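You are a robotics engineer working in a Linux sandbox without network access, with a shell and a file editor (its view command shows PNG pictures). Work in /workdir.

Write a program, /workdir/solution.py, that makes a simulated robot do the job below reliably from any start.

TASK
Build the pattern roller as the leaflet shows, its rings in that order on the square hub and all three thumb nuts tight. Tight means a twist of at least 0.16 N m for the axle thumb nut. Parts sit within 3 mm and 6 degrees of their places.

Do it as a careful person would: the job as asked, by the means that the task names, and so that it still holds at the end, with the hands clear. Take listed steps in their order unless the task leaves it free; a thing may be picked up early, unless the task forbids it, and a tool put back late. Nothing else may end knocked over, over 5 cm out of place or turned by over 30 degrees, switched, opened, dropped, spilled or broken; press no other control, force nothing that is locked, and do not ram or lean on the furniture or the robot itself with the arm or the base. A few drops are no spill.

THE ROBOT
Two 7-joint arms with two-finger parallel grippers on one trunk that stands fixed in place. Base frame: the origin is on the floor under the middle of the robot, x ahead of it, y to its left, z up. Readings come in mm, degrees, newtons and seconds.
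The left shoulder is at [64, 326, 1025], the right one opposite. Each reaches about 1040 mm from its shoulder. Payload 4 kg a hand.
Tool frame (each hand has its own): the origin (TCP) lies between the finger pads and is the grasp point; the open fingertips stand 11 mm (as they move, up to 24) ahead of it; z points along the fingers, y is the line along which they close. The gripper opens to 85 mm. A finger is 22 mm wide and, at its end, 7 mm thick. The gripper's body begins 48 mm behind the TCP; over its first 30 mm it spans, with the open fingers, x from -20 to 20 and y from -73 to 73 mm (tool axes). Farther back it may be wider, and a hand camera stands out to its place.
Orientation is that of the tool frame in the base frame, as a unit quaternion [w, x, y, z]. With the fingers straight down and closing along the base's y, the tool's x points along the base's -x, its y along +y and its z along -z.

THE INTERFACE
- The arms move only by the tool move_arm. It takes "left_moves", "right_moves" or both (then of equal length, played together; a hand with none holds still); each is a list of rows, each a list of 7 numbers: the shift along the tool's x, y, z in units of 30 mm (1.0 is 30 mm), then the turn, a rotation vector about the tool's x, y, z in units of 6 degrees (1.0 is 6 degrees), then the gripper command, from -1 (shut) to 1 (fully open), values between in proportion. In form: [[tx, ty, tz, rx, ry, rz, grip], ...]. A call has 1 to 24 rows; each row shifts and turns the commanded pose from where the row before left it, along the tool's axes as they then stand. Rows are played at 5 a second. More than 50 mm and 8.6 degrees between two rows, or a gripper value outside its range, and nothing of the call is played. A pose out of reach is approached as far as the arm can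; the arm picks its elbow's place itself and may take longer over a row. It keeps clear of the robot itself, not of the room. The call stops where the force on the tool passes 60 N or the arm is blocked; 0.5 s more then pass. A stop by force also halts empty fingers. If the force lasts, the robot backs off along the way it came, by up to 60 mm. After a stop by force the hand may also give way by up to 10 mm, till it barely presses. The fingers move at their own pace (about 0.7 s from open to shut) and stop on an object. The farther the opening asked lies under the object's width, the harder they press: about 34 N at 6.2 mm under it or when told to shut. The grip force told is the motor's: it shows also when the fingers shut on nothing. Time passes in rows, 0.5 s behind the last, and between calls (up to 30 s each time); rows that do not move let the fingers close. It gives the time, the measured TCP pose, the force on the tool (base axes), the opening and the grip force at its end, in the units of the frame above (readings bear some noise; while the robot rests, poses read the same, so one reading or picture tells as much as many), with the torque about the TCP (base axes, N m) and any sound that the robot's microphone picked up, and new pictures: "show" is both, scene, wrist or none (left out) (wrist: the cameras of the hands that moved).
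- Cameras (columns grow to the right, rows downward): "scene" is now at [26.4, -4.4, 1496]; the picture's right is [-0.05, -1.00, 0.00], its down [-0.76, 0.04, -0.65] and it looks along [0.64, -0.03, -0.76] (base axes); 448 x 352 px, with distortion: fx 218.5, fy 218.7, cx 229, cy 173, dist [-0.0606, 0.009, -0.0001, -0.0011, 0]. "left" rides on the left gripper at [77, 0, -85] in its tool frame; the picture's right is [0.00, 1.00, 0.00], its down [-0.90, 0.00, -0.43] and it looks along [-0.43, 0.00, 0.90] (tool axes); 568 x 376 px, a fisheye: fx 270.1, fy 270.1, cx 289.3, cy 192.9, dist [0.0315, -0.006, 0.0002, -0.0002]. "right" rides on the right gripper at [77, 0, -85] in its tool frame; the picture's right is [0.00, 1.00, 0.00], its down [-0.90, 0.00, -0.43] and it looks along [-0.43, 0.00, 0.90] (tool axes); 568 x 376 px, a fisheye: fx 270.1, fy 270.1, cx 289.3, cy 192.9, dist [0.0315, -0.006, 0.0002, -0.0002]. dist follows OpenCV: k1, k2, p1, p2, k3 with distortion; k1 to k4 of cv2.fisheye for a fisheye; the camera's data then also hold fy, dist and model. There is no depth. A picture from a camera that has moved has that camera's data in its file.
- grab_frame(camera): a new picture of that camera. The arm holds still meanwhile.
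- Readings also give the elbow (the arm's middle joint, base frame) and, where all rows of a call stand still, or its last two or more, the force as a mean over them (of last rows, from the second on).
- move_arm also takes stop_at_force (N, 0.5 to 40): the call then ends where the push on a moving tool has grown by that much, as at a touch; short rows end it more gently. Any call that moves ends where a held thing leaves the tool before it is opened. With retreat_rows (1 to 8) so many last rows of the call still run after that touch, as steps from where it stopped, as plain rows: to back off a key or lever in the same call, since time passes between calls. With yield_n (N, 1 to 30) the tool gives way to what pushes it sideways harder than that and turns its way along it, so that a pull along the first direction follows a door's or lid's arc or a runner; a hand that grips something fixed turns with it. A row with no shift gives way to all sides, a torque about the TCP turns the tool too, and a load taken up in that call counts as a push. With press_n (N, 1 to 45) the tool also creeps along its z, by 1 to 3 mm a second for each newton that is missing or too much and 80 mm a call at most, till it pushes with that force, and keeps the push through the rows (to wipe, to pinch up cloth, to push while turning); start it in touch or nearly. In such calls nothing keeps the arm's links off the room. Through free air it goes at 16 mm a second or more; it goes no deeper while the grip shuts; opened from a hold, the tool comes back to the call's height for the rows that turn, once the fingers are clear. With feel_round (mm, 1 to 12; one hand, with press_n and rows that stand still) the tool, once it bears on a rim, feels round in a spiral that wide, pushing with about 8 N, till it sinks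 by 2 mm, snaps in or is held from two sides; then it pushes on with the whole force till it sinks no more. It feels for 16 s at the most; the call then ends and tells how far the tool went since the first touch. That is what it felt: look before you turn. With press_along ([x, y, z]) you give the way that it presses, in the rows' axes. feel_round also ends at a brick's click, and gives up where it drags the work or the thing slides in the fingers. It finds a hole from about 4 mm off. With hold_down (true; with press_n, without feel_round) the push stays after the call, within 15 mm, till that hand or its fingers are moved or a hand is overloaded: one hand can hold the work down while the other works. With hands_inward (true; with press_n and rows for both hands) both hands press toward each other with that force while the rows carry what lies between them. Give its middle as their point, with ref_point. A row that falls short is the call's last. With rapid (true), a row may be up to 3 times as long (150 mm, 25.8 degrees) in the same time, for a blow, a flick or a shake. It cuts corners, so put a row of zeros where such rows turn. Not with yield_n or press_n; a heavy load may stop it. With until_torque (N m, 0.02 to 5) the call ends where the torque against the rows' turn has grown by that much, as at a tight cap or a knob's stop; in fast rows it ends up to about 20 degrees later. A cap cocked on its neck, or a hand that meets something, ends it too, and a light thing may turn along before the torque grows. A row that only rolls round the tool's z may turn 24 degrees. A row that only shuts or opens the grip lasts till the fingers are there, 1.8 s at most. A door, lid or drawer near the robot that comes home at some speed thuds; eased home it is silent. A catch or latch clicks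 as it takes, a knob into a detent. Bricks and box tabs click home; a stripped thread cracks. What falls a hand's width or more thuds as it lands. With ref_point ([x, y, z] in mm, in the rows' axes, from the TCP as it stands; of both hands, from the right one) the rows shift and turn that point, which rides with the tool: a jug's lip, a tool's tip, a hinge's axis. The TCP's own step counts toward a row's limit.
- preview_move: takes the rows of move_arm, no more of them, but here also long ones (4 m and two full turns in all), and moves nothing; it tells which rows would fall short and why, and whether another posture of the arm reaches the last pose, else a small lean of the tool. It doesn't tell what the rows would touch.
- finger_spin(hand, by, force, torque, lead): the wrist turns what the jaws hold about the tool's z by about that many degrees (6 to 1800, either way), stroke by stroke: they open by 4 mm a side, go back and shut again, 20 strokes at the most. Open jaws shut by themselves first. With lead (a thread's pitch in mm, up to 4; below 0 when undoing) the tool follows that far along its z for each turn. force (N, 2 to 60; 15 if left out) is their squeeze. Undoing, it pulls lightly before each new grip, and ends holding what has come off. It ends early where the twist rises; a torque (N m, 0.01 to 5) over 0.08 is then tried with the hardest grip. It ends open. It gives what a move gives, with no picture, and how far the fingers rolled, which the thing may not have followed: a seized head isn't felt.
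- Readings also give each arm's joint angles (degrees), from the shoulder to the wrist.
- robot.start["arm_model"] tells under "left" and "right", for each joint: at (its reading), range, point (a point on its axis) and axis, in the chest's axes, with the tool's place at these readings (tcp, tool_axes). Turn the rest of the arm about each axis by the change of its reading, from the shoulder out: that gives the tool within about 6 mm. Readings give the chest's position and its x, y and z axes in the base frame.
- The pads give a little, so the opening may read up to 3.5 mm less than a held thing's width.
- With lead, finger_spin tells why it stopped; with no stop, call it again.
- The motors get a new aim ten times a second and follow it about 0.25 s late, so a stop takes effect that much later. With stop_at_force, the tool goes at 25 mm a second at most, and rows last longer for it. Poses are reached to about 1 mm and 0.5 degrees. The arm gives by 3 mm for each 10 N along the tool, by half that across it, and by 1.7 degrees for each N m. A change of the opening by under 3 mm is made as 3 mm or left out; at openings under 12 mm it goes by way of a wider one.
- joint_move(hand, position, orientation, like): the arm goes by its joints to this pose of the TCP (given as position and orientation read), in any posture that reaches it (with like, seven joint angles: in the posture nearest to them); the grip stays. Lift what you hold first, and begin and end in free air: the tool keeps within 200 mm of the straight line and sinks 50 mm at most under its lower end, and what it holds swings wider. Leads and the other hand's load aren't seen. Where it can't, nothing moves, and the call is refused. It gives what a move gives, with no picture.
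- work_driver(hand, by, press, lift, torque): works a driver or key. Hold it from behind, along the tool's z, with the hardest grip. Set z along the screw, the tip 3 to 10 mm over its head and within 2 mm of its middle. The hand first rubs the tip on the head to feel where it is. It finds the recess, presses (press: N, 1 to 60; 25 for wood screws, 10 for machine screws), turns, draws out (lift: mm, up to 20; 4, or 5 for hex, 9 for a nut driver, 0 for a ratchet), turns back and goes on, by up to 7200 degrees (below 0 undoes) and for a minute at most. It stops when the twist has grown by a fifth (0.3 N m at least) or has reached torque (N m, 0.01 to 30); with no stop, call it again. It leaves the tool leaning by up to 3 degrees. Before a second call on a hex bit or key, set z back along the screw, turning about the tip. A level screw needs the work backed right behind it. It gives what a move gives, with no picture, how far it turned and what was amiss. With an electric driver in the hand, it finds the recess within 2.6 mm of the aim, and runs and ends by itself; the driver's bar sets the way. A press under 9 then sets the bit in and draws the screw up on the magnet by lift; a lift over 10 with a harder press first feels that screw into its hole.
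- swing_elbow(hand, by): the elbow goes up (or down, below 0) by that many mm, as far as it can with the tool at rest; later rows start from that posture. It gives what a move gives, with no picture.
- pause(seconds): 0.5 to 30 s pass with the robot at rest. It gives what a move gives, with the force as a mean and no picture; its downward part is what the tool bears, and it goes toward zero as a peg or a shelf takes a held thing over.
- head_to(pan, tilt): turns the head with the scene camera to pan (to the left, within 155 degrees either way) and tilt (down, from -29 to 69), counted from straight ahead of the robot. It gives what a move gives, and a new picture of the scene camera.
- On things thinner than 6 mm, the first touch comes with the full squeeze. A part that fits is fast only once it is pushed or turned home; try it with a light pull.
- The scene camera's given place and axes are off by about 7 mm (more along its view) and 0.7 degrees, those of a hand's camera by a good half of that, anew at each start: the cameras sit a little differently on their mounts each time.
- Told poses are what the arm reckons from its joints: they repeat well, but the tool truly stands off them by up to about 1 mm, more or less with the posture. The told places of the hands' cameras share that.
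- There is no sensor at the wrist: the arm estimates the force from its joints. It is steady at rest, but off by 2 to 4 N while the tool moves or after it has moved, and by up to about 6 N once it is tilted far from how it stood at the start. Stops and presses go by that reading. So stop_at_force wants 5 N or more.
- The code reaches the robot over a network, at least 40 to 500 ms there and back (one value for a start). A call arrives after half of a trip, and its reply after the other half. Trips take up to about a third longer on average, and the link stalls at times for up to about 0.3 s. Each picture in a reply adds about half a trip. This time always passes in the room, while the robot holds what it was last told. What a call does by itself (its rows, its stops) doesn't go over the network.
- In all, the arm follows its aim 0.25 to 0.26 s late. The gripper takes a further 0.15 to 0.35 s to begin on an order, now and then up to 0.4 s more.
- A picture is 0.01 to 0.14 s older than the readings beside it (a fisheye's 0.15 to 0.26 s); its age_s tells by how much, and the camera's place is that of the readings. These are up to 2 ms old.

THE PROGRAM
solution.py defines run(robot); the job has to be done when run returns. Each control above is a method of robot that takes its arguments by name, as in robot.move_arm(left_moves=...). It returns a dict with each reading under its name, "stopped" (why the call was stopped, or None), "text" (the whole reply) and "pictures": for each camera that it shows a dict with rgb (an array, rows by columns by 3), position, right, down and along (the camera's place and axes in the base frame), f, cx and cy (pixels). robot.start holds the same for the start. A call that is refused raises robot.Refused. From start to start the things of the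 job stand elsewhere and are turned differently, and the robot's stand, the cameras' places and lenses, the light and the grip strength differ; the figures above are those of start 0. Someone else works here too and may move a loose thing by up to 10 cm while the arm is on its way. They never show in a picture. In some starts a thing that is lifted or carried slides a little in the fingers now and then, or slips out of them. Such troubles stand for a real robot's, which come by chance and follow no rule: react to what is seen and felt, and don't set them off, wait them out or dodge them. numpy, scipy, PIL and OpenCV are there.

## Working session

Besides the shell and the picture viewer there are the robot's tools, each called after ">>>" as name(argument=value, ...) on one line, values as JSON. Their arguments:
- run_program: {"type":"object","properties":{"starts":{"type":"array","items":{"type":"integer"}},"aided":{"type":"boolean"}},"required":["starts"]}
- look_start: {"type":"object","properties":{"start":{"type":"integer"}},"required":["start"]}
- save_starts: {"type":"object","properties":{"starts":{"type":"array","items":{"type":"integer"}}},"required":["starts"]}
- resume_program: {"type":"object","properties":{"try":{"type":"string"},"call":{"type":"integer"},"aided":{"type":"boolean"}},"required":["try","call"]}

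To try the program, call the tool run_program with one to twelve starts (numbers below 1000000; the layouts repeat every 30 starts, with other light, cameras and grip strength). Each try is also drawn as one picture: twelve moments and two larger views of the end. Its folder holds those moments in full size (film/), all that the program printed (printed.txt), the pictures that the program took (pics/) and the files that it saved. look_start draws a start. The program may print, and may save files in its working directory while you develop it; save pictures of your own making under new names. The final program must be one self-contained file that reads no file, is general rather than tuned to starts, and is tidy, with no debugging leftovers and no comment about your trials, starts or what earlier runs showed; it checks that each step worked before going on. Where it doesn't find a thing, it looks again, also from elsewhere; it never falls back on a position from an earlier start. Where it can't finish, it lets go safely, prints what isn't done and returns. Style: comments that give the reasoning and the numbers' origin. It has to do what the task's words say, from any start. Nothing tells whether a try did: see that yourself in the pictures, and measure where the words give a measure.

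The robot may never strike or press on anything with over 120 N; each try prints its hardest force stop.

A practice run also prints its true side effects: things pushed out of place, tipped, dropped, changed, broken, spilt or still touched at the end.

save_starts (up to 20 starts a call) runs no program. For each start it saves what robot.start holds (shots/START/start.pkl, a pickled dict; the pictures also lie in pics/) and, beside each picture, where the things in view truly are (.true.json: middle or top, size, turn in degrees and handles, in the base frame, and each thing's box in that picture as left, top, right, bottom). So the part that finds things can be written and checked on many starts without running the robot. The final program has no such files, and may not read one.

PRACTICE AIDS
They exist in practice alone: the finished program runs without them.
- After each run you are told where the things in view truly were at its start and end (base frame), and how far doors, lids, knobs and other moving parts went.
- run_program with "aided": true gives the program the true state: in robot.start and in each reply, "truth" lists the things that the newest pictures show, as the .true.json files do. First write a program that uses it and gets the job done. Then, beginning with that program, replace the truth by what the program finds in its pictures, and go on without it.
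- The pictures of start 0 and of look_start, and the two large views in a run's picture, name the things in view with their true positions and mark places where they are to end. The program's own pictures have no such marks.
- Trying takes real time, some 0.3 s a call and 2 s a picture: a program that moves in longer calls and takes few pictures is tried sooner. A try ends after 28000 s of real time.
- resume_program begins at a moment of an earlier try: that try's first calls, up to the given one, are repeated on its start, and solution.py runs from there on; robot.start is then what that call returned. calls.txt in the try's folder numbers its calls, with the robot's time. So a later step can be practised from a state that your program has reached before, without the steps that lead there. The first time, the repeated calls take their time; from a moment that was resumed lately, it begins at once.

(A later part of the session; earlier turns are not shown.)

```bash
cd /workdir && cat src/20_cam.py src/22_calib.py src/24_boards.py
```

```text
# ---------------------------------------------------------------- hand cameras

class View:
    """One fisheye picture with the camera's pose (x right, y down, z along).

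    told is the pose as the robot reckons it; mount is how the camera really sits off that.
    """

    def __init__(self, picture, gap, mount):
        self.rgb = np.asarray(picture["rgb"], np.float32)
        self.f = np.array([picture["f"], picture.get("fy", picture["f"])], float)
        self.centre = np.array([picture["cx"], picture["cy"]], float)
        self.dist = np.asarray(picture["dist"], float)
        u, _, v = np.linalg.svd(np.array([picture["right"], picture["down"], picture["along"]], float).T)
        self.told = pose(picture["position"], u @ v)
        self.smooth = cv2.GaussianBlur(self.rgb, (0, 0), 0.7)
        self.gap = gap
        self.remount(mount)

    def place(self, camera):
        self.pose, self.eye, self.back = camera, camera[:3, 3], inv(camera)

    def remount(self, mount):
        """Sets the camera's pose, and marks the pixels that are inside the lens's circle and beside the fingers."""
        self.place(self.told @ mount)
        free = np.zeros(self.rgb.shape[:2], np.uint8)
        cv2.circle(free, tuple(int(c) for c in self.centre), int(1.06 * self.f[0]), 1, -1)
        for solid in hand_solids(round(self.gap))[:11]:
            outline = self.pixels_of(apply(inv(CAMERA @ mount), solid.skin))
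            cv2.fillConvexPoly(free, cv2.convexHull(np.round(outline).astype(np.int32)), 0)
        free[:3] = free[-3:] = free[:, :3] = free[:, -3:] = 0
        self.free = cv2.erode(free, np.ones((3, 3), np.uint8)) > 0

    def stretch(self, angle):
        return 1 + np.polyval(np.r_[self.dist[3::-1], 0.0], angle * angle)

    def pixels_of(self, local):
        r = np.hypot(local[..., 0], local[..., 1]) + 1e-9
        angle = np.arctan2(r, local[..., 2])
        return self.centre + self.f * local[..., :2] * (angle * self.stretch(angle) / r)[..., None]

    def pixels(self, points):
        return self.pixels_of(apply(self.back, points))

    def rays(self, pixels):
        xy = (np.asarray(pixels, float) - self.centre) / self.f
        r = np.hypot(xy[..., 0], xy[..., 1]) + 1e-9
        angle = r
        for _ in range(6):
            angle = r / self.stretch(angle)
        local = np.concatenate([xy * (np.sin(angle) / r)[..., None], np.cos(angle)[..., None]], -1)
        return local @ self.pose[:3, :3].T

    def on_level(self, pixels, z):
        rays = self.rays(pixels)
        return self.eye + rays * ((z - self.eye[2]) / np.minimum(rays[..., 2:], -1e-3))

    @cached_property
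    def edge_maps(self):
        """For eight directions across an edge: how clearly one runs there, from 0 to 1."""
        dx, dy = (cv2.Sobel(self.smooth, -1, a, 1 - a, scale=1 / 8) for a in (1, 0))
        change = [np.linalg.norm(np.cos(a) * dx + np.sin(a) * dy, axis=2) for a in np.arange(8) * np.pi / 8]
        # Grain gives about 1.5 grey levels a pixel.
        clear = [np.maximum(change[k] - change[k - 4] - 1.5, 0) for k in range(8)]
        return np.array([cv2.GaussianBlur(c / (c + 4), (0, 0), 1.6) for c in clear], np.float32)

    def coloured(self, kind):
        tint = tints(self.smooth, self.white)
        return np.all((tint > kind.low) & (tint < kind.high), -1).astype(np.float32)

    def shows(self, pixels):
        return self.free.take(self.cells(pixels))

    def cells(self, pixels):
        rows, columns = self.free.shape
        return (np.clip(pixels[..., 1] + 0.5, 0, rows - 1).astype(int) * columns
                + np.clip(pixels[..., 0] + 0.5, 0, columns - 1).astype(int))


def sample(image, pixels):
    grid = np.asarray(pixels, np.float32).reshape(len(pixels), -1, 2)
    values = cv2.remap(image, grid, None, cv2.INTER_LINEAR, borderMode=cv2.BORDER_REPLICATE)
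    return values.reshape(pixels.shape[:-1] + image.shape[2:])


def edge_points(view, shape, relative, covers=()):
    """The shape's visible edge points, their pixels and their normals in the picture.

    relative is the shape's pose in the camera's frame; covers are (shape, pose) pairs, likewise.
    """
    index = shape.seen(inv(relative)[:3, 3])
    local = apply(relative, shape.points[index])
    pixels = view.pixels_of(local)
    along = view.pixels_of(local + 0.1 * shape.tangents[index] @ relative[:3, :3].T) - pixels
    length = np.linalg.norm(along, axis=1)
    # Edges that run nearly along the line of sight have no usable direction.
    keep = view.shows(pixels) & (length * np.linalg.norm(local, axis=1) > 0.03 * view.f[0])
    for other, place in covers:
        back = inv(place)
        keep &= ~other.hides(back[:3, 3], apply(back, local), 1.0)
    normals = along[keep][:, ::-1] * [1, -1] / length[keep, None]
    return index[keep], pixels[keep], normals


def edge_profile(view, pixels, normals, reach):
    """Colour change per pixel across each edge, at half-pixel steps within the reach."""
    steps = np.arange(-2 * round(reach) - 2, 2 * round(reach) + 3) * 0.5
    along = normals[:, ::-1] * [1, -1]
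    line = pixels[:, None] + steps[:, None] * normals[:, None]
    colour = sum(sample(view.smooth, line + k * along[:, None]) for k in (-1, 0, 1)) / 3
    return steps[1:-1], np.linalg.norm(colour[:, 2:] - colour[:, :-2], axis=2)


def find_edges(view, pixels, normals, reach):
    """Offset and strength of the most likely picture edge across each model edge point."""
    steps, change = edge_profile(view, pixels, normals, reach)
    middle = change[:, 1:-1]
    peak = (middle >= change[:, :-2]) & (middle > change[:, 2:])
    merit = peak * np.sqrt(middle) * np.exp(-0.5 * (steps[1:-1] / (0.7 * reach)) ** 2)
    best = merit.argmax(1) + 1
    rows = np.arange(len(best))
    a, b, c = change[rows, best - 1], change[rows, best], change[rows, best + 1]
    offset = steps[best] + 0.25 * np.clip((a - c) / np.minimum(a - 2 * b + c, -1e-6), -1, 1)
    return offset, np.where(merit.max(1) > 0, b, 0.0)


def fit_edges(layout, spread, reaches=(6, 4, 3, 2, 2), start=None):
    """Gauss-Newton fit of parameters x so that model edges lie on picture edges.

    layout(x) lists (view, shape, pose in the camera's frame, covers); spread is each parameter's
    prior standard deviation about zero. Returns x and its covariance.
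    """
    spread = np.asarray(spread, float)
    x = np.zeros(len(spread)) if start is None else np.array(start, float)
    information = np.diag(spread ** -2.0)
    for reach in reaches:
        now = layout(x)
        nudged = [layout(x + 0.01 * e) for e in np.eye(len(x))]
        slopes, offsets, weights = [], [], []
        for k, (view, shape, relative, covers) in enumerate(now):
            index, pixels, normals = edge_points(view, shape, relative, covers)
            if len(index) < 4:
                continue
            offset, strength = find_edges(view, pixels, normals, reach)
            moved = view.pixels_of(np.array([apply(n[k][2], n[k][1].points[index]) for n in nudged]))
            slopes.append(np.sum((moved - pixels) * normals, 2).T / 0.01)
            offsets.append(offset)
            # Grain alone gives changes of 2 to 3 grey levels a pixel; real edges count fully from 15.
            weights.append(np.clip((strength - 3) / 12, 0, 1))
        if not slopes:
            break
        J, r, w = np.vstack(slopes), np.concatenate(offsets), np.concatenate(weights)
        step = np.zeros(len(x))
        for width in np.geomspace(0.6 * reach, 0.2 * reach, 5):
            robust = w / (1 + ((r - J @ step) / width) ** 2) ** 2
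            information = (J.T * robust) @ J + np.diag(spread ** -2.0)
            step = np.linalg.solve(information, J.T @ (robust * r) - x / spread ** 2)
        x = x + step
    return x, np.linalg.inv(information)


def nudge(x):
    """A small motion: three shifts and a rotation vector."""
    return pose(x[:3], turn(x[3:6]))


def fit_pose(views, shape, rough, spread, covers=(), reaches=(6, 4, 3, 2, 2), axes=None):
    """The shape's pose that suits the pictures' edges, near the rough one.

    spread tells how far it may be off: along three axes (mm) and round them (degrees). These are
    the axes of the given pose, or else the base's through the shape's middle.
    """
    axes = pose(apply(rough, shape.middle)) if axes is None else axes
    free = np.flatnonzero(spread)

    def moved(x):
        change = np.zeros(6)
        change[free] = x
        return axes @ nudge(change) @ inv(axes) @ rough

    hidden = [[(other, view.back @ place) for other, place in covers] for view in views]

    def layout(x):
        place = moved(x)
        return [(view, shape, view.back @ place, cover) for view, cover in zip(views, hidden)]

    return moved(fit_edges(layout, np.array(spread, float)[free], reaches)[0])


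# ---------------------------------------------------------------- the table from above

# Maps of the table have one cell a millimetre: rows go along x and columns along y, from this corner.
MAP_CORNER, MAP_SIZE = np.array([430.0, -720.0]), (600, 1440)


def map_cells(points):
    return tuple(np.clip(np.round(points[:, :2] - MAP_CORNER), 0, np.array(MAP_SIZE) - 1).astype(int).T)


def lookup(table_map, points):
    return table_map[map_cells(points)]


def from_above(view, z):
    """The picture laid out on the level z, and where it has something to show."""
    x, y = np.meshgrid(*(c + 4 * np.arange(n // 4) + 1.5 for c, n in zip(MAP_CORNER, MAP_SIZE)), indexing="ij")
    points = np.dstack([x, y, np.full(x.shape, z)])
    pixels = view.pixels(points)
    # Beyond 520 mm a pixel covers more than 2 x 4 mm of the table.
    valid = view.shows(pixels) & (np.linalg.norm(points - view.eye, axis=2) < 520)
    pixels = cv2.resize(pixels.astype(np.float32), MAP_SIZE[::-1])
    valid = cv2.resize(valid.astype(np.float32), MAP_SIZE[::-1]) > 0.99
    return cv2.remap(view.rgb, pixels, None, cv2.INTER_CUBIC).clip(0, 255), valid


def tints(rgb, reference=(0.0, 0.0, 0.0)):
    """Logarithms of red over green, blue over green and green: shade and exposure change only the last."""
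    r, g, b = np.moveaxis(np.log(rgb + 8.0), -1, 0)
    return np.stack([r - g, b - g, g], -1) - np.asarray(reference, np.float32)


def table_tint(views):
    """The table's grey-green as this camera gives it: the commonest nearly grey colour on the table's level."""
    seen = np.vstack([tints(rgb[::4, ::4][valid[::4, ::4]]) for rgb, valid in (from_above(v, TABLE) for v in views)])
    tint = np.array([-0.06, -0.04, 5.1])
    for width in (0.14, 0.1, 0.07, 0.05):
        tint = np.median(seen[np.all(np.abs(seen - tint) < [width, width, 0.7], 1)], 0)
    return tint


def disc(diameter):
    return cv2.getStructuringElement(cv2.MORPH_ELLIPSE, (diameter, diameter))


def track_stains(views):
    """Follows paint stains on the table from picture to picture: rows of stain, picture, column and row."""
    maps = []
    for view in views:
        rgb, valid = from_above(view, TABLE)
        tint = tints(cv2.GaussianBlur(rgb, (0, 0), 0.8), view.white)
        bare = np.all(np.abs(tint) < [0.07, 0.07, 0.35], -1).astype(np.uint8)
        bare = cv2.erode(cv2.morphologyEx(bare, cv2.MORPH_CLOSE, disc(13)) & valid, disc(27), borderValue=0)
        maps.append((tint[..., 2] - cv2.GaussianBlur(tint[..., 2], (0, 0), 6), bare))
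    rows, stain = [], 0
    for detail, bare in maps:
        bare[:30] = bare[-30:] = bare[:, :30] = bare[:, -30:] = 0
    for detail, bare in maps:
        corners = cv2.goodFeaturesToTrack(detail, 40, 0.01, 14, mask=bare, blockSize=9)
        for x, y in [] if corners is None else corners[:, 0].astype(int):
            found = []
            for number, (other, valid) in enumerate(maps):
                match = cv2.matchTemplate(other[y - 22:y + 23, x - 22:x + 23], detail[y - 10:y + 11, x - 10:x + 11],
                                          cv2.TM_CCOEFF_NORMED)
                _, best, _, (a, b) = cv2.minMaxLoc(match)
                if valid[y, x] and best > 0.88 and 0 < a < 24 and 0 < b < 24:
                    fine = [0.5 * (m[0] - m[2]) / min(m[0] - 2 * m[1] + m[2], -1e-6)
                            for m in (match[b - 1:b + 2, a], match[b, a - 1:a + 2])]
                    place = MAP_CORNER + [y + b - 12, x + a - 12] + fine
                    found.append([stain, number, *views[number].pixels(np.r_[place, TABLE])])
            if len(found) >= 3:
                rows, stain = rows + found, stain + 1
    return np.array(rows).reshape(-1, 4)


def calibrate(views):
    """Finds how the camera sits on its mount: it must put each stain on one spot of the table in all pictures.

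    The mount is off by some millimetres and tenths of a degree. Each told pose adds an error of its
    own (0.3 mm, 0.04 degrees), which is estimated along with it so that it does not bend the result.
    """
    spread = np.r_[3, 3, 6, 0.6, 0.6, 0.6, np.tile([0.3, 0.3, 0.3, 0.04, 0.04, 0.04], len(views))]
    x = np.zeros(len(spread))
    for _ in range(2):
        rows = track_stains(views)
        stain, number = rows[:, :2].astype(int).T
        places, slopes = np.zeros((len(rows), 2)), np.zeros((len(rows), 2, len(x)))
        for k, view in enumerate(views):
            pixels, here, spots = rows[number == k, 2:], view.pose, []
            for change in np.vstack([np.zeros(6), 0.01 * np.eye(6)]):
                view.place(here @ nudge(change))
                spots.append(view.on_level(pixels, TABLE)[:, :2])
            view.place(here)
            places[number == k] = spots[0]
            slope = np.stack(spots[1:], -1) / 0.01 - spots[0][..., None] / 0.01
            slopes[number == k, :, :6] = slopes[number == k, :, 6 * k + 6:6 * k + 12] = slope
        step, together = np.zeros(len(x)), stain[:, None] == stain
        weight = np.ones(len(rows))
        for width in (3, 1.5, 0.8, 0.5, 0.4, 0.4):
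            centring = np.eye(len(rows)) - together * weight / (together @ weight)[:, None]
            r, J = centring @ places, np.tensordot(centring, slopes, 1)
            # Matches are good to about 0.25 mm.
            weighted = J * weight[:, None, None] / 0.25 ** 2
            information = np.einsum("nia,nib->ab", weighted, J) + np.diag(spread ** -2.0)
            step = -np.linalg.solve(information, np.einsum("nia,ni->a", weighted, r) + x / spread ** 2)
            weight = 1e-6 + 1 / (1 + np.sum((r + J @ step) ** 2, 1) / width ** 2) ** 2
        x = x + step
        for k, view in enumerate(views):
            view.remount(nudge(x[:6] + x[6 * k + 6:6 * k + 12]))
    return nudge(x[:6])


def share_map(views, z, test):
    """In cells of 4 mm on the level z: the share of the pictures whose tint there passes the test."""
    passed, count = np.zeros((2, *MAP_SIZE), np.float32)
    for view in views:
        rgb, valid = from_above(view, z)
        passed += valid & test(*np.moveaxis(tints(rgb, view.white), -1, 0))
        count += valid
    return cv2.resize(passed / np.maximum(count, 1), None, fx=0.25, fy=0.25, interpolation=cv2.INTER_AREA)


def best_outline(shares, outside, region):
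    """Pose and score of an outline that has the colour just within it and not just outside.

    outside(points) is the distance from the outline; region(x, y) tells where its origin may be.
    """
    cells = np.dstack(np.meshgrid(np.arange(-240, 241, 4.0), np.arange(-240, 241, 4.0), indexing="ij"))
    x, y = np.meshgrid(*(c + 4 * np.arange(n) + 1.5 for c, n in zip(MAP_CORNER, shares.shape)), indexing="ij")
    found = []
    for yaw in range(-24, 25, 2):
        distance = outside(cells @ turn(yaw * EZ)[:2, :2])
        within, without = (distance < 0) & (distance > -40), (distance > 0) & (distance < 16)
        score = region(x, y) * cv2.filter2D(shares, -1, within / within.sum() - without / without.sum(),
                                            borderType=cv2.BORDER_CONSTANT)
        best = score.argmax()
        found.append((pose([x.flat[best], y.flat[best], TABLE], turn(yaw * EZ)), score.flat[best]))
    return max(found, key=lambda entry: entry[1])


def find_boards(views):
    """Poses of the two tan boards, the left one first."""
    tan = share_map(views, BOARD, lambda red, blue, _: (red - blue > 0.27) & (red > 0.1) & (blue < -0.14))
    boards = []
    for side in (1, -1):
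        rough, score = best_outline(tan, lambda p: (np.abs(p) - BOARD_SIZE / 2).max(-1), lambda x, y: y * side > 0)
        if score < 0.3:
            raise Trouble("a board wasn't found")
        boards.append(fit_pose(views, SHAPES["board"], rough, (5, 5, 0, 0, 0, 3)))
    return boards


def find_leaflet(views, boards):
    """The middle of the leaflet's foot, which stands behind the boards and hides the table from there on."""
    covered = share_map(views, TABLE, lambda red, blue, light: (light > 0.2) | (np.hypot(red, blue) > 0.13))
    middle = (boards[0][:3, 3] + boards[1][:3, 3]) / 2
    return best_outline(covered, lambda p: np.where(p[..., 0] > 40, np.inf, np.maximum(-p[..., 0], np.abs(p[..., 1]) - 205)),
                        lambda x, y: (x > middle[0] + 170) & (np.abs(y - middle[1]) < 300))[0]
```

```bash
cd /workdir && cat src/26_find.py src/30_arm.py
```

```text
# ---------------------------------------------------------------- finding the parts

SURE, DOUBTFUL = 0.68, 0.48


class Part:
    def __init__(self, kind, place, score=1.0):
        self.kind, self.pose, self.score = kind, place, score

    @property
    def middle(self):
        return apply(self.pose, self.kind.shape.middle)

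    @property
    def skin(self):
        return apply(self.pose, self.kind.shape.skin)

    def overlaps(self, other):
        inside = other.kind.shape.distance(apply(inv(other.pose) @ self.pose, self.kind.shape.core)) < 0
        return inside.mean() > 0.15


def ground(boards, points, grown=0.0):
    """The height of the table or the board under each point."""
    level = np.full(points.shape[:-1], TABLE)
    for board in boards:
        local = (points[..., :2] - board[:2, 3]) @ board[:2, :2]
        level[np.all(np.abs(local) < BOARD_SIZE / 2 + grown, -1)] = BOARD
    return level


def attitudes(kind, tilt):
    """Turns of a part with its axis at this tilt, so close together that its rim moves 7 mm between them."""
    count = int(np.ceil(2 * np.pi * kind.shape.radius / 7))
    if tilt % 180 == 0:
        yaws = np.linspace(0, 360 / kind.fold, min(count // kind.fold, 3 if kind.fold > 1 else 48),
                           endpoint=False) if kind.fold else [0]
    else:
        sweep = 180 if tilt == 90 and kind.flips and kind.fold != 1 else 360
        yaws = np.linspace(0, sweep, max(6, int(count * np.sin(np.radians(tilt)) * sweep / 360)), endpoint=False)
    return [turn(yaw * EZ) @ turn(tilt * EX) for yaw in yaws]


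def best_views(views, point, count):
    """The nearest pictures that show the point and 25 mm round it, and then those that show a part of that."""
    around = point + np.c_[circle(25, sides=8), np.zeros(8)]
    shown = [view.shows(view.pixels(around)).mean() for view in views]
    order = np.argsort([norm(view.eye - point) / (share + 1e-3) for view, share in zip(views, shown)])
    return [views[k] for k in order[:count] if shown[k] > 0.3]


def likely_cells(views, kind, cells):
    """Of the cells (x, y, ground level), those over which the pictures have the part's colour and some edges."""
    width = min(kind.shape.radius, 22) * 0.6
    colour, edges, count = np.zeros((3, len(cells)))
    points = cells + min(kind.height, 40) / 2 * EZ
    for view in views:
        distance = np.linalg.norm(points - view.eye, axis=1)
        index = view.cells(view.pixels(points))
        weight = view.free.take(index) * (distance < 560) / distance ** 2
        blur = width * view.f[0] / (view.eye[2] - TABLE)
        colour += weight * cv2.GaussianBlur(view.coloured(kind), (0, 0), blur).take(index)
        edges += weight * cv2.GaussianBlur(view.edge_maps.max(0), (0, 0), blur).take(index)
        count += weight
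    return cells[(colour > 0.16 * count) & (edges > 0.09 * count)]


def rough_places(views, kind, tilts, cells, boards):
    """Tries the part in each attitude with its middle over each cell; gives the scores and poses, best first.

    The cells are taken in tiles of 48 mm, within which the part shows the same edges and
    its picture moves in proportion.
    """
    shape, found = kind.shape, []
    turns = [R for tilt in tilts for R in attitudes(kind, tilt)]
    tiles, tile_of = np.unique(cells[:, :2] // 48, axis=0, return_inverse=True)
    for number in range(len(tiles)):
        here = cells[tile_of.ravel() == number]
        centre = here.mean(0)
        chosen = best_views(views, centre + 10 * EZ, 4)
        for R in turns if chosen else ():
            corners = (shape.corners - shape.middle) @ R.T
            feet = corners[np.argsort(corners[:, 2])[:len(corners) // 2:4]]
            rest = (ground(boards, here[:, None] + feet, -3.0) - feet[:, 2]).max(1)
            # The plate lies on rails, 8 mm above its board.
            middles = np.vstack([np.c_[here[:, :2], rest + lift] for lift in ((0, 8) if kind.name == "plate" else (0,))])
            place = pose(middles.mean(0) - R @ shape.middle, R)
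            total, count = np.zeros((2, len(middles)))
            for view in chosen:
                index = shape.seen_from(apply(inv(place), view.eye))
                points = apply(place, shape.points[index])
                steps = np.concatenate([np.zeros((1, len(index), 3)), np.eye(3)[:, None] + 0 * points,
                                        [shape.tangents[index] @ R.T]])
                pixels = view.pixels(points + steps)
                slopes, pixels = pixels[1:] - pixels[0], pixels[0]
                way = np.round(np.arctan2(slopes[3, :, 0], -slopes[3, :, 1]) * 8 / np.pi).astype(int) % 8
                index = view.cells(pixels + np.tensordot(middles - middles.mean(0), slopes[:3], 1))
                shown = view.free.take(index)
                total += (view.edge_maps.take(index + way * view.free.size) * shown).mean(1)
                count += shown.mean(1)
            score = total / (count + 0.3)
            found.append((score.max(), shift(*(middles[score.argmax()] - middles.mean(0))) @ place))
    return sorted(found, key=lambda entry: -entry[0])


def agreement(views, kind, place, covers=()):
    """How well the pictures bear the part out: the shares of its edges and of its colour that are there."""
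    shape, edges, colour = kind.shape, [], []
    for view in views:
        index, pixels, normals = edge_points(view, shape, view.back @ place,
                                             [(other, view.back @ at) for other, at in covers])
        if len(index) < 12:
            continue
        offset, strength = find_edges(view, pixels, normals, 2)
        edges.append(np.clip((strength - 3) / 7, 0, 1) * np.exp(-0.5 * (offset / 0.8) ** 2))
        inner = view.pixels(apply(place, shape.core))
        tint = tints(sample(view.smooth, inner), view.white)
        colour.append(np.all((tint > kind.low) & (tint < kind.high), 1)[view.shows(inner)])
    if not edges:
        return 0.0, 0.0
    return np.concatenate(edges).mean(), np.r_[np.concatenate(colour), 0].mean()


def settle(views, kind, place, covers=(), spread=(4, 4, 4, 10, 10, 10)):
    """The part's pose from a rough one. A square bore may be turned any way, so that is searched between two fits."""
    if kind.name == "frame":
        spread = (*spread[:2], 0.5, 0, 0, spread[5])
    place = fit_pose(views, kind.shape, place, spread, covers, (7, 5, 3))
    if kind.fold == 4:
        place = max((place @ spin(a) for a in range(0, 90, 15)), key=lambda p: agreement(views, kind, p, covers)[0])
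    return fit_pose(views, kind.shape, place, spread, covers, (4, 3, 2, 2))


def table_cells(boards, middle=(730, 0), reach=(260, 640)):
    """Places 4 mm apart where a part may lie, each with the level of the ground there."""
    x, y = (np.arange(m - r, m + r + 1, 4.0) for m, r in zip(middle, reach))
    cells = np.dstack(np.meshgrid(x, y, [0.0])).reshape(-1, 3)
    cells[:, 2] = ground(boards, cells)
    return cells


def score_of(views, kind, place, covers=()):
    """From 0 to 1: right poses get 0.6 or more, wrong ones seldom over 0.5."""
    edges, colour = agreement(views, kind, place, covers)
    return edges * min(1.0, 0.4 + colour)


def covers_of(parts, point):
    """The parts that stand near enough to the point to hide something there."""
    return [(part.kind.shape, part.pose) for part in parts if norm(part.middle - point) < part.kind.shape.radius + 90]


def judged(views, kind, place, others, **options):
    """The part fitted near a rough pose, with a score from 0 to 1."""
    middle = apply(place, kind.shape.middle)
    views, covers = best_views(views, middle, 4), covers_of(others, middle)
    place = settle(views, kind, place, covers, **options)
    return Part(kind, place, score_of(views, kind, place, covers))


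def find_kind(views, kind, count, cells, boards, others):
    """Up to so many parts of one kind, beside the others that are known. Upright ones are sought first."""
    found, candidates = [], []
    cells = likely_cells(views, kind, cells)
    for tilt in kind.tilts:
        sure = [part for part in found if part.score > SURE]
        if len(sure) >= count:
            break
        for part in others + sure:
            cells = cells[part.kind.shape.distance(apply(inv(part.pose), cells + 4 * EZ)) > 6]
        # Each promising spot gets its three best attitudes fitted.
        spots = []
        for _, place in rough_places(views, kind, [tilt], cells, boards)[:40]:
            middle = apply(place, kind.shape.middle)
            near = [spot for spot in spots if norm(middle - spot[0]) < 15]
            if not near and len(spots) < count - len(sure) + 2:
                spots.append([middle, place])
            elif near and len(near[0]) < (4 if tilt % 180 and len(spots) < 3 else 2):
                near[0].append(place)
        candidates += [judged(views, kind, place, others + sure) for spot in spots for place in spot[1:]]
        found = []
        for part in sorted(candidates, key=lambda part: -part.score):
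            if not any(part.overlaps(other) or other.overlaps(part) for other in others + found):
                found.append(part)
    return [part for part in found if part.score > DOUBTFUL][:count]


def laid_flat(part, boards):
    """Takes the fit's small errors of height and tilt out of a part that plainly stands or lies on level ground."""
    shape, axis = part.kind.shape, part.pose[:3, 2]
    levels = ground(boards, apply(part.pose, shape.corners))
    tilt = angle_between(axis, EZ)
    aim = np.sign(axis[2]) * EZ if abs(tilt - 90) > 45 else unit(axis * [1, 1, 0])
    may_lie = part.kind.name not in ("hub", "bush", "handle")
    if angle_between(axis, aim) < (3 if np.ptp(levels) else 5) and (aim[2] or may_lie) and not (
            part.kind.name == "handle" and np.ptp(levels)):
        place = about(part.middle, tip_onto(axis, aim)) @ part.pose
        drop = levels.max() - apply(place, shape.corners)[:, 2].min()
        return shift(z=drop * (abs(drop) < 1.8)) @ place
    return part.pose


# ---------------------------------------------------------------- the arms

# Elbow up and wrist joints in mid-range, with the hand leaning out and its camera on top.
POSTURE = [0, 30, -10, 100, 10, 25, 0]
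# Whatever travels stays above this height: the frame's threads, the tallest things there, end at 867.
CLEAR = 882.0


def camera_at(place, azimuth, lean):
    """The tool's pose that puts its camera at this place."""
    return pose(place, leaning(azimuth, lean) @ CAMERA[:3, :3]) @ inv(CAMERA)


def at_height(tool, z):
    return shift(z=z - tool[2, 3]) @ tool


class Arm:
    """One arm. Each move counts from the last reading, so errors do not add up."""

    def __init__(self, robot, name):
        self.robot, self.name = robot, name
        self.side = 1 if name == "left" else -1
        self.shoulder = np.array([64.0, 326.0 * self.side, 1025.0])
        self.home = camera_at((570, 330 * self.side, 1080), 0, 30)
        self.mount, self.white = np.eye(4), None
        self.opening = 85.0
        self.load, self.in_hand, self.held_gap = None, np.eye(4), 0.0
        self.read(robot.start)

    def read(self, reply):
        w, x, y, z = reply[self.name + "_orientation"]
        self.pose = pose(reply[self.name + "_position"], Rotation.from_quat([x, y, z, w]).as_matrix())
        self.force = np.array(reply[self.name + "_ft_force"], float)
        self.torque = np.array(reply[self.name + "_ft_torque"], float)
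        self.gap, self.squeeze = reply[self.name + "_finger_gap"], reply[self.name + "_grip_force"]
        self.joints = np.array(reply[self.name + "_joint angles"], float)
        self.reply = reply

    def rows_through(self, poses, step, swing_step):
        rows, here = [], self.pose
        for there in poses:
            travel = there[:3, 3] - here[:3, 3]
            swing = turn_vector(here[:3, :3].T @ there[:3, :3])
            count = max(1, int(np.ceil(max(norm(travel) / step, norm(swing) / swing_step) - 1e-6)))
            for k in range(count):
                axes = here[:3, :3] @ turn(swing * k / count)
                rows.append([*(travel @ axes / count / 30), *(swing / count / 6), self.opening / 42.5 - 1])
            here = there
        return np.array(rows).tolist()

    def can(self, *poses):
        """Whether the arm gets through these poses without changing its posture."""
        rows = self.rows_through(poses, 400.0, 60.0)
        return "fall short" not in self.robot.preview_move(**{self.name + "_moves": rows})["text"]

    def move(self, *poses, step=40.0, picture=False, **options):
        """Goes through the poses in straight lines; tells whether it did so without a stop."""
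        # The fisheye's picture is a quarter of a second old, so the hand first rests for two rows.
        rows = self.rows_through(poses + poses[-1:] * 2 * picture, step, 8.0)
        while rows:
            part, rows = rows[:24], rows[24:]
            if picture and not rows:
                options["show"] = "wrist"
            self.read(self.robot.move_arm(**{self.name + "_moves": part}, **options))
            if self.reply["stopped"]:
                return False
        return True

    def go(self, *poses, **options):
        """A move through free air, which must arrive."""
        if not self.move(*poses, **options):
            raise Trouble(f"the {self.name} arm was stopped: {self.reply['stopped']}")
        error = inv(poses[-1]) @ self.pose
        if norm(error[:3, 3]) > 5 or norm(turn_vector(error[:3, :3])) > 3:
            raise Trouble(f"the {self.name} arm fell short")

    def jump(self, goal):
        """Goes by the joints, which unwinds the wrist."""
        x, y, z, w = Rotation.from_matrix(goal[:3, :3]).as_quat().tolist()
        self.read(self.robot.joint_move(hand=self.name, position=goal[:3, 3].tolist(), orientation=[w, x, y, z],
                                        like=POSTURE))

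    def open_to(self, opening):
        self.opening = float(np.clip(opening, 0, 85))
        self.move(self.pose)

    def check_load(self):
        """Fingers that lose a hard part close further; those that lose the foam stay, but stop pressing."""
        if self.gap < self.held_gap - 3 or self.squeeze < 1:
            raise Trouble(f"the {self.load.kind.name} has slipped out of the fingers")

    def view(self):
        reply = self.reply if self.name in self.reply.get("pictures", {}) else self.robot.grab_frame(camera=self.name)
        view = View(reply["pictures"][self.name], self.gap, self.mount)
        view.white = self.white
        return view

    def level(self, *poses):
        """The height of the TCP at which hand and load stay above CLEAR while they turn through these poses."""
        points = [solid.corners for solid in hand_solids(0)]
        if self.load:
            points.append(apply(self.in_hand, self.load.kind.shape.corners))
        turns = [a[:3, :3] @ turn(k / 6 * turn_vector(a[:3, :3].T @ b[:3, :3]))
                 for a, b in zip(poses, poses[1:]) for k in range(7)]
        return CLEAR - min((np.vstack(points) @ R[2]).min() for R in turns)

    def rise(self):
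        level = self.level(self.pose, self.pose)
        if self.pose[2, 3] < level - 3:
            self.go(at_height(self.pose, level))

    def low_route(self, goal, tops):
        """A way to the goal that keeps hand and load just above what stands there: what slips then falls least."""
        start, points = self.pose, np.vstack([solid.skin[::3] for solid in hand_solids(round(self.gap))[:14]])
        points = np.vstack([points, apply(self.in_hand, self.load.kind.shape.skin)])
        travel, swing = (goal - start)[:3, 3] * [1, 1, 0], turn_vector(start[:3, :3].T @ goal[:3, :3])
        count = int(max(norm(travel) / 25, norm(swing) / 6)) + 1
        route = [pose(start[:3, 3] + k * travel, start[:3, :3] @ turn(k * swing)) for k in np.linspace(0, 1, count + 1)]
        lifts = [(lookup(tops, at) + 14 - at[:, 2]).max() for at in (apply(tool, points) for tool in route)]
        # Each place is passed at the height that its neighbours need too, and a climb is never undone.
        lifts = np.maximum.accumulate([max(0, *lifts[max(k - 1, 0):k + 2]) for k in range(count + 1)])
        return [shift(z=lift) @ tool for lift, tool in zip(lifts, route)]

    def travel(self, goal, then=(), tops=None, **options):
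        """Up, across and down to the goal, in a posture from which the poses after it can be reached too."""
        for attempt in range(3):
            via = [self.home] if attempt == 1 else []
            level = self.level(self.pose, *via, goal)
            route = [at_height(p, max(level, p[2, 3])) for p in (self.pose, *via, goal)]
            if attempt == 0 and tops is not None:
                route = [at_height(p, min(p[2, 3], route[-1][2, 3])) for p in self.low_route(goal, tops)]
            if self.can(*route[:-1:len(route) // 12 + 1], route[-1], goal, *then):
                return self.go(*route, goal, **options)
            if attempt == 1:
                self.park()
                self.jump(pose(self.home[:3, 3] + 60 * EZ, goal[:3, :3]))
        raise Trouble(f"the {self.name} arm can't reach there")

    def park(self):
        """Goes home, out of the other arm's way, and unwinds the wrist if it has wound up."""
        self.rise()
        home = at_height(self.home, max(self.home[2, 3], self.level(self.pose, self.home)))
        if not self.can(home):
            self.move(pose(home[:3, 3] + 60 * EZ, self.pose[:3, :3]))
        elif self.move(home) and np.abs(self.joints[[4, 6]]).max() < 75:
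            return
        self.jump(home)

    def strain(self, tools):
        """How awkward tool poses are for this arm; infinite where it can't hold them, there or at CLEAR above."""
        tcp, along = tools[..., :3, 3], tools[..., :3, 2]
        wrist = tcp - WRIST * along - self.shoulder
        flat = np.linalg.norm(wrist[..., :2], axis=-1)
        near, far = np.hypot(flat, wrist[..., 2]), np.hypot(flat, wrist[..., 2] + CLEAR + 25 - tcp[..., 2])
        # The hand's roll from the pose with the camera on the far side; the last joint gives 175 degrees.
        side, out = tools[..., :2, 1], tcp[..., :2] - self.shoulder[:2]
        roll = np.abs(wrap(np.degrees(np.arctan2(side[..., 1], side[..., 0]) - np.arctan2(out[..., 1], out[..., 0])) + 90))
        cost = (roll / 100) ** 2 + (np.maximum(far - 650, 0) / 60) ** 2 + (np.maximum(380 - near, 0) / 80) ** 2
        # The other arm waits 330 mm out on its side. Stretched, an arm measures 733 mm to the wrist; folded, 245.
        across = -self.side * tcp[..., 1]
        possible = (far < 712) & (near > 300) & (roll < 140) & (along[..., 2] < -0.3) & (across < 170)
        return np.where(possible, cost + (np.maximum(across - 60, 0) / 80) ** 2, np.inf)
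```

```bash
cd /workdir && cat src/32_bench.py src/34_grips.py src/36_steps.py
```

```text
# ---------------------------------------------------------------- what is known of the bench

# Camera places, azimuths and leans of the left hand for a look over its half of the table; the right one mirrors them.
SURVEY = (((600, 470, 1030), 15, 35), ((740, 400, 1030), 0, 40), ((760, 200, 1030), -20, 35),
          ((660, 40, 1030), -45, 35), ((520, 120, 1020), -10, 50), ((560, 260, 1020), -55, 55),
          ((570, 330, 1080), 0, 30))


class Bench:
    """The boards, the loose parts, and the frame with what has been fitted to it."""

    def __init__(self):
        self.boards, self.leaflet, self.frame = [], None, None
        self.loose, self.fitted = [], []
        self.built = KINDS["frame"]
        self.failed_grips = []

    def add(self, part):
        """Notes a part as fitted (its pose is on the frame), and makes one shape of all that is built."""
        self.fitted.append(part)
        solids = [solid.moved(part.pose) for part in self.fitted for solid in part.kind.shape.solids]
        self.built = Kind("frame", 1, (ANY,) * 3, (0,), 1, False, Shape(*SHAPES["frame"].solids, *solids))

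    def parts(self):
        return self.loose + [self.frame] + [Part(part.kind, self.frame.pose @ part.pose) for part in self.fitted]

    def obstacles(self, but):
        """Points on everything that a hand could meet, but this part."""
        points = [part.skin for part in self.parts() if part is not but]
        for board, fixtures in zip(self.boards, FIXTURES):
            points += [apply(board, fixtures.skin), apply(board, SHAPES["board"].points)]
        # The leaflet is 410 mm wide and leans back.
        across, up = np.meshgrid(np.arange(-216, 217, 12.0), np.arange(0, 330, 12.0))
        points.append(apply(self.leaflet, np.dstack([0.2 * up - 5, across, up]).reshape(-1, 3)))
        return np.vstack(points)

    def tops(self, but, grown=18):
        """A map of the greatest height within so many millimetres of each cell."""
        points, tops = self.obstacles(but), np.full(MAP_SIZE, BOARD, np.float32)
        np.maximum.at(tops, map_cells(points), points[:, 2])
        return cv2.dilate(tops, disc(2 * grown + 1))

    def resting_places(self, part, turns, spots, outline, room_wanted):
        """Goals (pose, cost) for setting a part down: each turn over each spot (x, y, cost) that is level and free.

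        outline holds the points, in the part's frame, that need the room.
        """
        shape, goals = part.kind.shape, []
        rooms = cv2.distanceTransform((self.tops(part, 0) < BOARD + 2).astype(np.uint8), cv2.DIST_L2, 5)
        # The table ends 38 mm before the boards do; things are set down 20 mm or more from that edge.
        edge = (self.boards[0][0, 3] + self.boards[1][0, 3] - BOARD_SIZE[0]) / 2 - 18
        for x, y, cost in spots:
            for R in turns:
                place = pose([x, y, 0] - R @ shape.middle, R)
                feet = apply(place, shape.corners)
                levels = [ground(self.boards, feet, grown) for grown in (-8, 8)]
                room = lookup(rooms, apply(place, outline)).min()
                if np.ptp(levels) == 0 and room > 12 and feet[:, 0].min() > edge:
                    goals.append((shift(z=levels[0][0] - feet[:, 2].min()) @ place,
                                  cost + 3 * max(0.0, 1 - room / room_wanted) ** 2))
        return goals


# ---------------------------------------------------------------- choosing a grip

# The fingers come down on a part, and let go of it, this much wider than it is.
PLAY = 11


@lru_cache(None)
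def hand_faces(gap):
    """All faces of the hand in one table. Only the pads are known to the millimetre: the rest is grown."""
    solids = hand_solids(gap)
    grown = [0, 0] + [1] * 8 + [3] * (len(solids) - 10)
    return (np.vstack([s.normals for s in solids]).T, np.concatenate([s.offsets + g for s, g in zip(solids, grown)]),
            np.cumsum([0] + [len(s.normals) for s in solids[:-1]]), np.vstack([s.corners for s in solids]),
            np.concatenate([[g] * len(s.corners) for s, g in zip(solids, grown)]))


def clearance(tool, width, points, boards=()):
    """How near the hand, open or round a thing of this width, comes to the points; 0 if it meets the ground."""
    local = apply(inv(tool), points)
    local = local[(np.abs(local - [20, 0, -160]) < [95, 88, 195]).all(1)]
    nearest = 10.0
    for gap in (round(width) + 3, round(width) + PLAY):
        normals, offsets, firsts, corners, grown = hand_faces(gap)
        corners = apply(tool, corners)
        if boards and (corners[:, 2] - 2 * grown - ground(boards, corners, 1.5)).min() < 0.8:
            return 0.0
        nearest = np.maximum.reduceat(local @ normals - offsets, firsts, axis=1).min(initial=nearest)
    return nearest


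ALL_ROUND, SQUARELY = range(0, 360, 15), range(0, 360, 90)
# Where a part may be held: width, foot and top of the faces, the hand's azimuths, place along x, best lean.
# At a lean of 35 to 40 degrees the camera looks along the bore and the posts pass in front of the palm.
HOLDS = {
    # The frame's weight hangs to one side of its square post: the pads bear that only if they close that way.
    "frame": [(11.6, 60, 100, (90, 270), 0, 25)],
    "sleeve": [(26, 0, 35, ALL_ROUND, 0, 35)],
    "bush": [(17.8, 8, 21, ALL_ROUND, 0, 35), (28, 0, 8, ALL_ROUND, 0, 35)],
    "hub": [(20, 40, 100, SQUARELY, 0, 35)],
    "leaf": [(57, 0, 24, ALL_ROUND, 0, 35)],
    "flower": [(57, 0, 28, ALL_ROUND, 0, 35)],
    "spacer": [(44, 0, 8, ALL_ROUND, 0, 35)],
    "foam": [(55, 36, 80, ALL_ROUND, 0, 35)],
    "handle": [(26, 0, 30, (0, 180), 0, 35), (29, 5, 25, (0, 180), 70, 12)],
    "plate": [(28, -7, 6, (0, 180), 22, 0)],
    "nut": [(27.4, 0, 14, ALL_ROUND, 0, 0)],
}


@lru_cache(None)
def grips(name):
    """The ways to hold a kind of part, from either end: tool poses in its frame, widths and costs."""
    found = []
    for width, z0, z1, azimuths, x, best_lean in HOLDS[name]:
        for lean in (0, 12, 24, 35, 45, 55, 64, 71):
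            sine, cosine = np.sin(np.radians(lean)) + 1e-6, np.cos(np.radians(lean))
            # The part's axis enters the pad at its tip; the more the hand leans, the nearer to its low corner.
            entry = np.array([-9.5 * min(1, lean / 24), 0, tip_ahead(width) - max(0, lean - 45) / 4])
            for height in np.linspace(z0 + 2, z0 + 0.55 * (z1 - z0), 1 if z1 - z0 < 15 else 4):
                contact = min((11 - entry[0]) / sine, 37.5 / cosine, z1 - height)
                cost = 2 * max(0, 1 - contact / min(16, z1 - z0 - 2)) + ((lean - best_lean) / 30) ** 2 + 0.1 * lean / 71
                for end in (np.eye(4), shift(z=z0 + z1 if z0 >= 0 else z1) @ spin(180, EX)):
                    tool = shift(z=height) @ pose(R=leaning(0, lean)) @ shift(*-entry)
                    tools = [shift(x) @ end @ spin(azimuth) @ tool for azimuth in azimuths]
                    if azimuths is not ALL_ROUND:
                        tools = [t for t in tools if clearance(t, width, SHAPES[name].skin) > 0.8]
                    elif clearance(tools[0], width, SHAPES[name].skin) <= 0.8:
                        tools = []
                    found += [(t, width, cost) for t in tools]
    return [np.array(column) for column in zip(*found)]


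class Plan:
    """Which arm takes a part, how, and in which of the allowed poses it leaves it."""

    def __init__(self, arm, grip, width, goal, cost):
        self.arm, self.grip, self.width, self.goal, self.cost = arm, grip, width, goal, cost


def best_plan(bench, arms, part, goals, allowed=None):
    """The easiest grip that has room both where the part lies and at one of the goals (pose, cost); or None."""
    tools, widths, costs = grips(part.kind.name)
    if allowed:
        costs = np.where(allowed(tools), costs, np.inf)
    places, extra = (np.array(column) for column in zip(*goals))
    points, known, best = bench.obstacles(part), {}, Plan(None, None, None, None, 12.0)

    def crowding(tool, width):
        key = (width, *np.round(tool[:3, 1:].ravel() * np.tile([50, 50, 2], 3)))
        if key not in known:
            room = clearance(tool, width, points, bench.boards)
            known[key] = np.inf if room < 0.8 else 2 * (max(0.0, 8 - room) / 7) ** 2
        return known[key]

    for arm in arms:
        taking, leaving = part.pose @ tools, places[:, None] @ tools
        again = sum(3.0 * (np.abs(taking - tool)[:, :3] < [0.4, 0.4, 0.4, 15]).all((1, 2)) for tool in bench.failed_grips)
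        totals = costs + again + arm.strain(taking) + arm.strain(leaving) + extra[:, None]
        for goal, k in zip(*np.unravel_index(np.argsort(totals, axis=None), totals.shape)):
            if totals[goal, k] >= best.cost:
                break
            cost = totals[goal, k] + crowding(taking[k], widths[k])
            if cost < best.cost:
                cost += crowding(leaving[goal, k], widths[k])
            if cost < best.cost:
                best = Plan(arm, tools[k], widths[k], places[goal], cost)
    return best if best.arm else None


# ---------------------------------------------------------------- the leaflet's steps

THREAD_TOP = 127.0


class Step:
    """One part on one post. seat is the height of its lower face on the frame when it is home.

    gates are the heights at which that face has to find its way over something: the thread's tip,
    the shoulder below it, the hub's top, a bush's neck or a neighbour. push (N) is what it may take on the
    way: the force reading wanders by 4 N, and the foam rubs on the bushes' necks.
    """

    def __init__(self, name, post, seat, gates, upside_down=False, push=7):
        self.kind, self.post, self.seat, self.upside_down = KINDS[name], post, seat, upside_down
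        self.gates, self.push = (THREAD_TOP, *gates), push

    def __str__(self):
        return f"{self.kind.name} on the {('tie post', 'ring axle', 'foam axle')[POSTS.index(self.post)]} at {self.seat} mm"

    def seats(self):
        """All poses on the frame that count as home. Square parts keep square with the frame."""
        kind = self.kind
        over = shift(z=kind.height) @ spin(180, EX)
        ends = [np.eye(4), over] if kind.flips else [over] if self.upside_down else [np.eye(4)]
        yaws = {"handle": [180], "plate": [0]}.get(kind.name, SQUARELY if kind.fold else ALL_ROUND)
        return [shift(*self.post, self.seat) @ spin(yaw) @ end for yaw in yaws for end in ends]


STEPS = (
    Step("sleeve", TIE, 5, [102]), Step("bush", FOAM_AXLE, 5, [104]), Step("hub", RING_AXLE, 5, [104]),
    Step("leaf", RING_AXLE, 9, [105]), Step("spacer", RING_AXLE, 33, [105]), Step("flower", RING_AXLE, 41, [105]),
    Step("spacer", RING_AXLE, 69, [105]), Step("leaf", RING_AXLE, 77, [105]),
    Step("foam", FOAM_AXLE, 13, [101, 26], push=14), Step("bush", FOAM_AXLE, 84, [104, 97], upside_down=True, push=10),
    Step("handle", TIE, 40, [102]), Step("sleeve", TIE, 70, [102]), Step("plate", TIE, 105, []),
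    *[Step("nut", post, 111, []) for post in POSTS])
```

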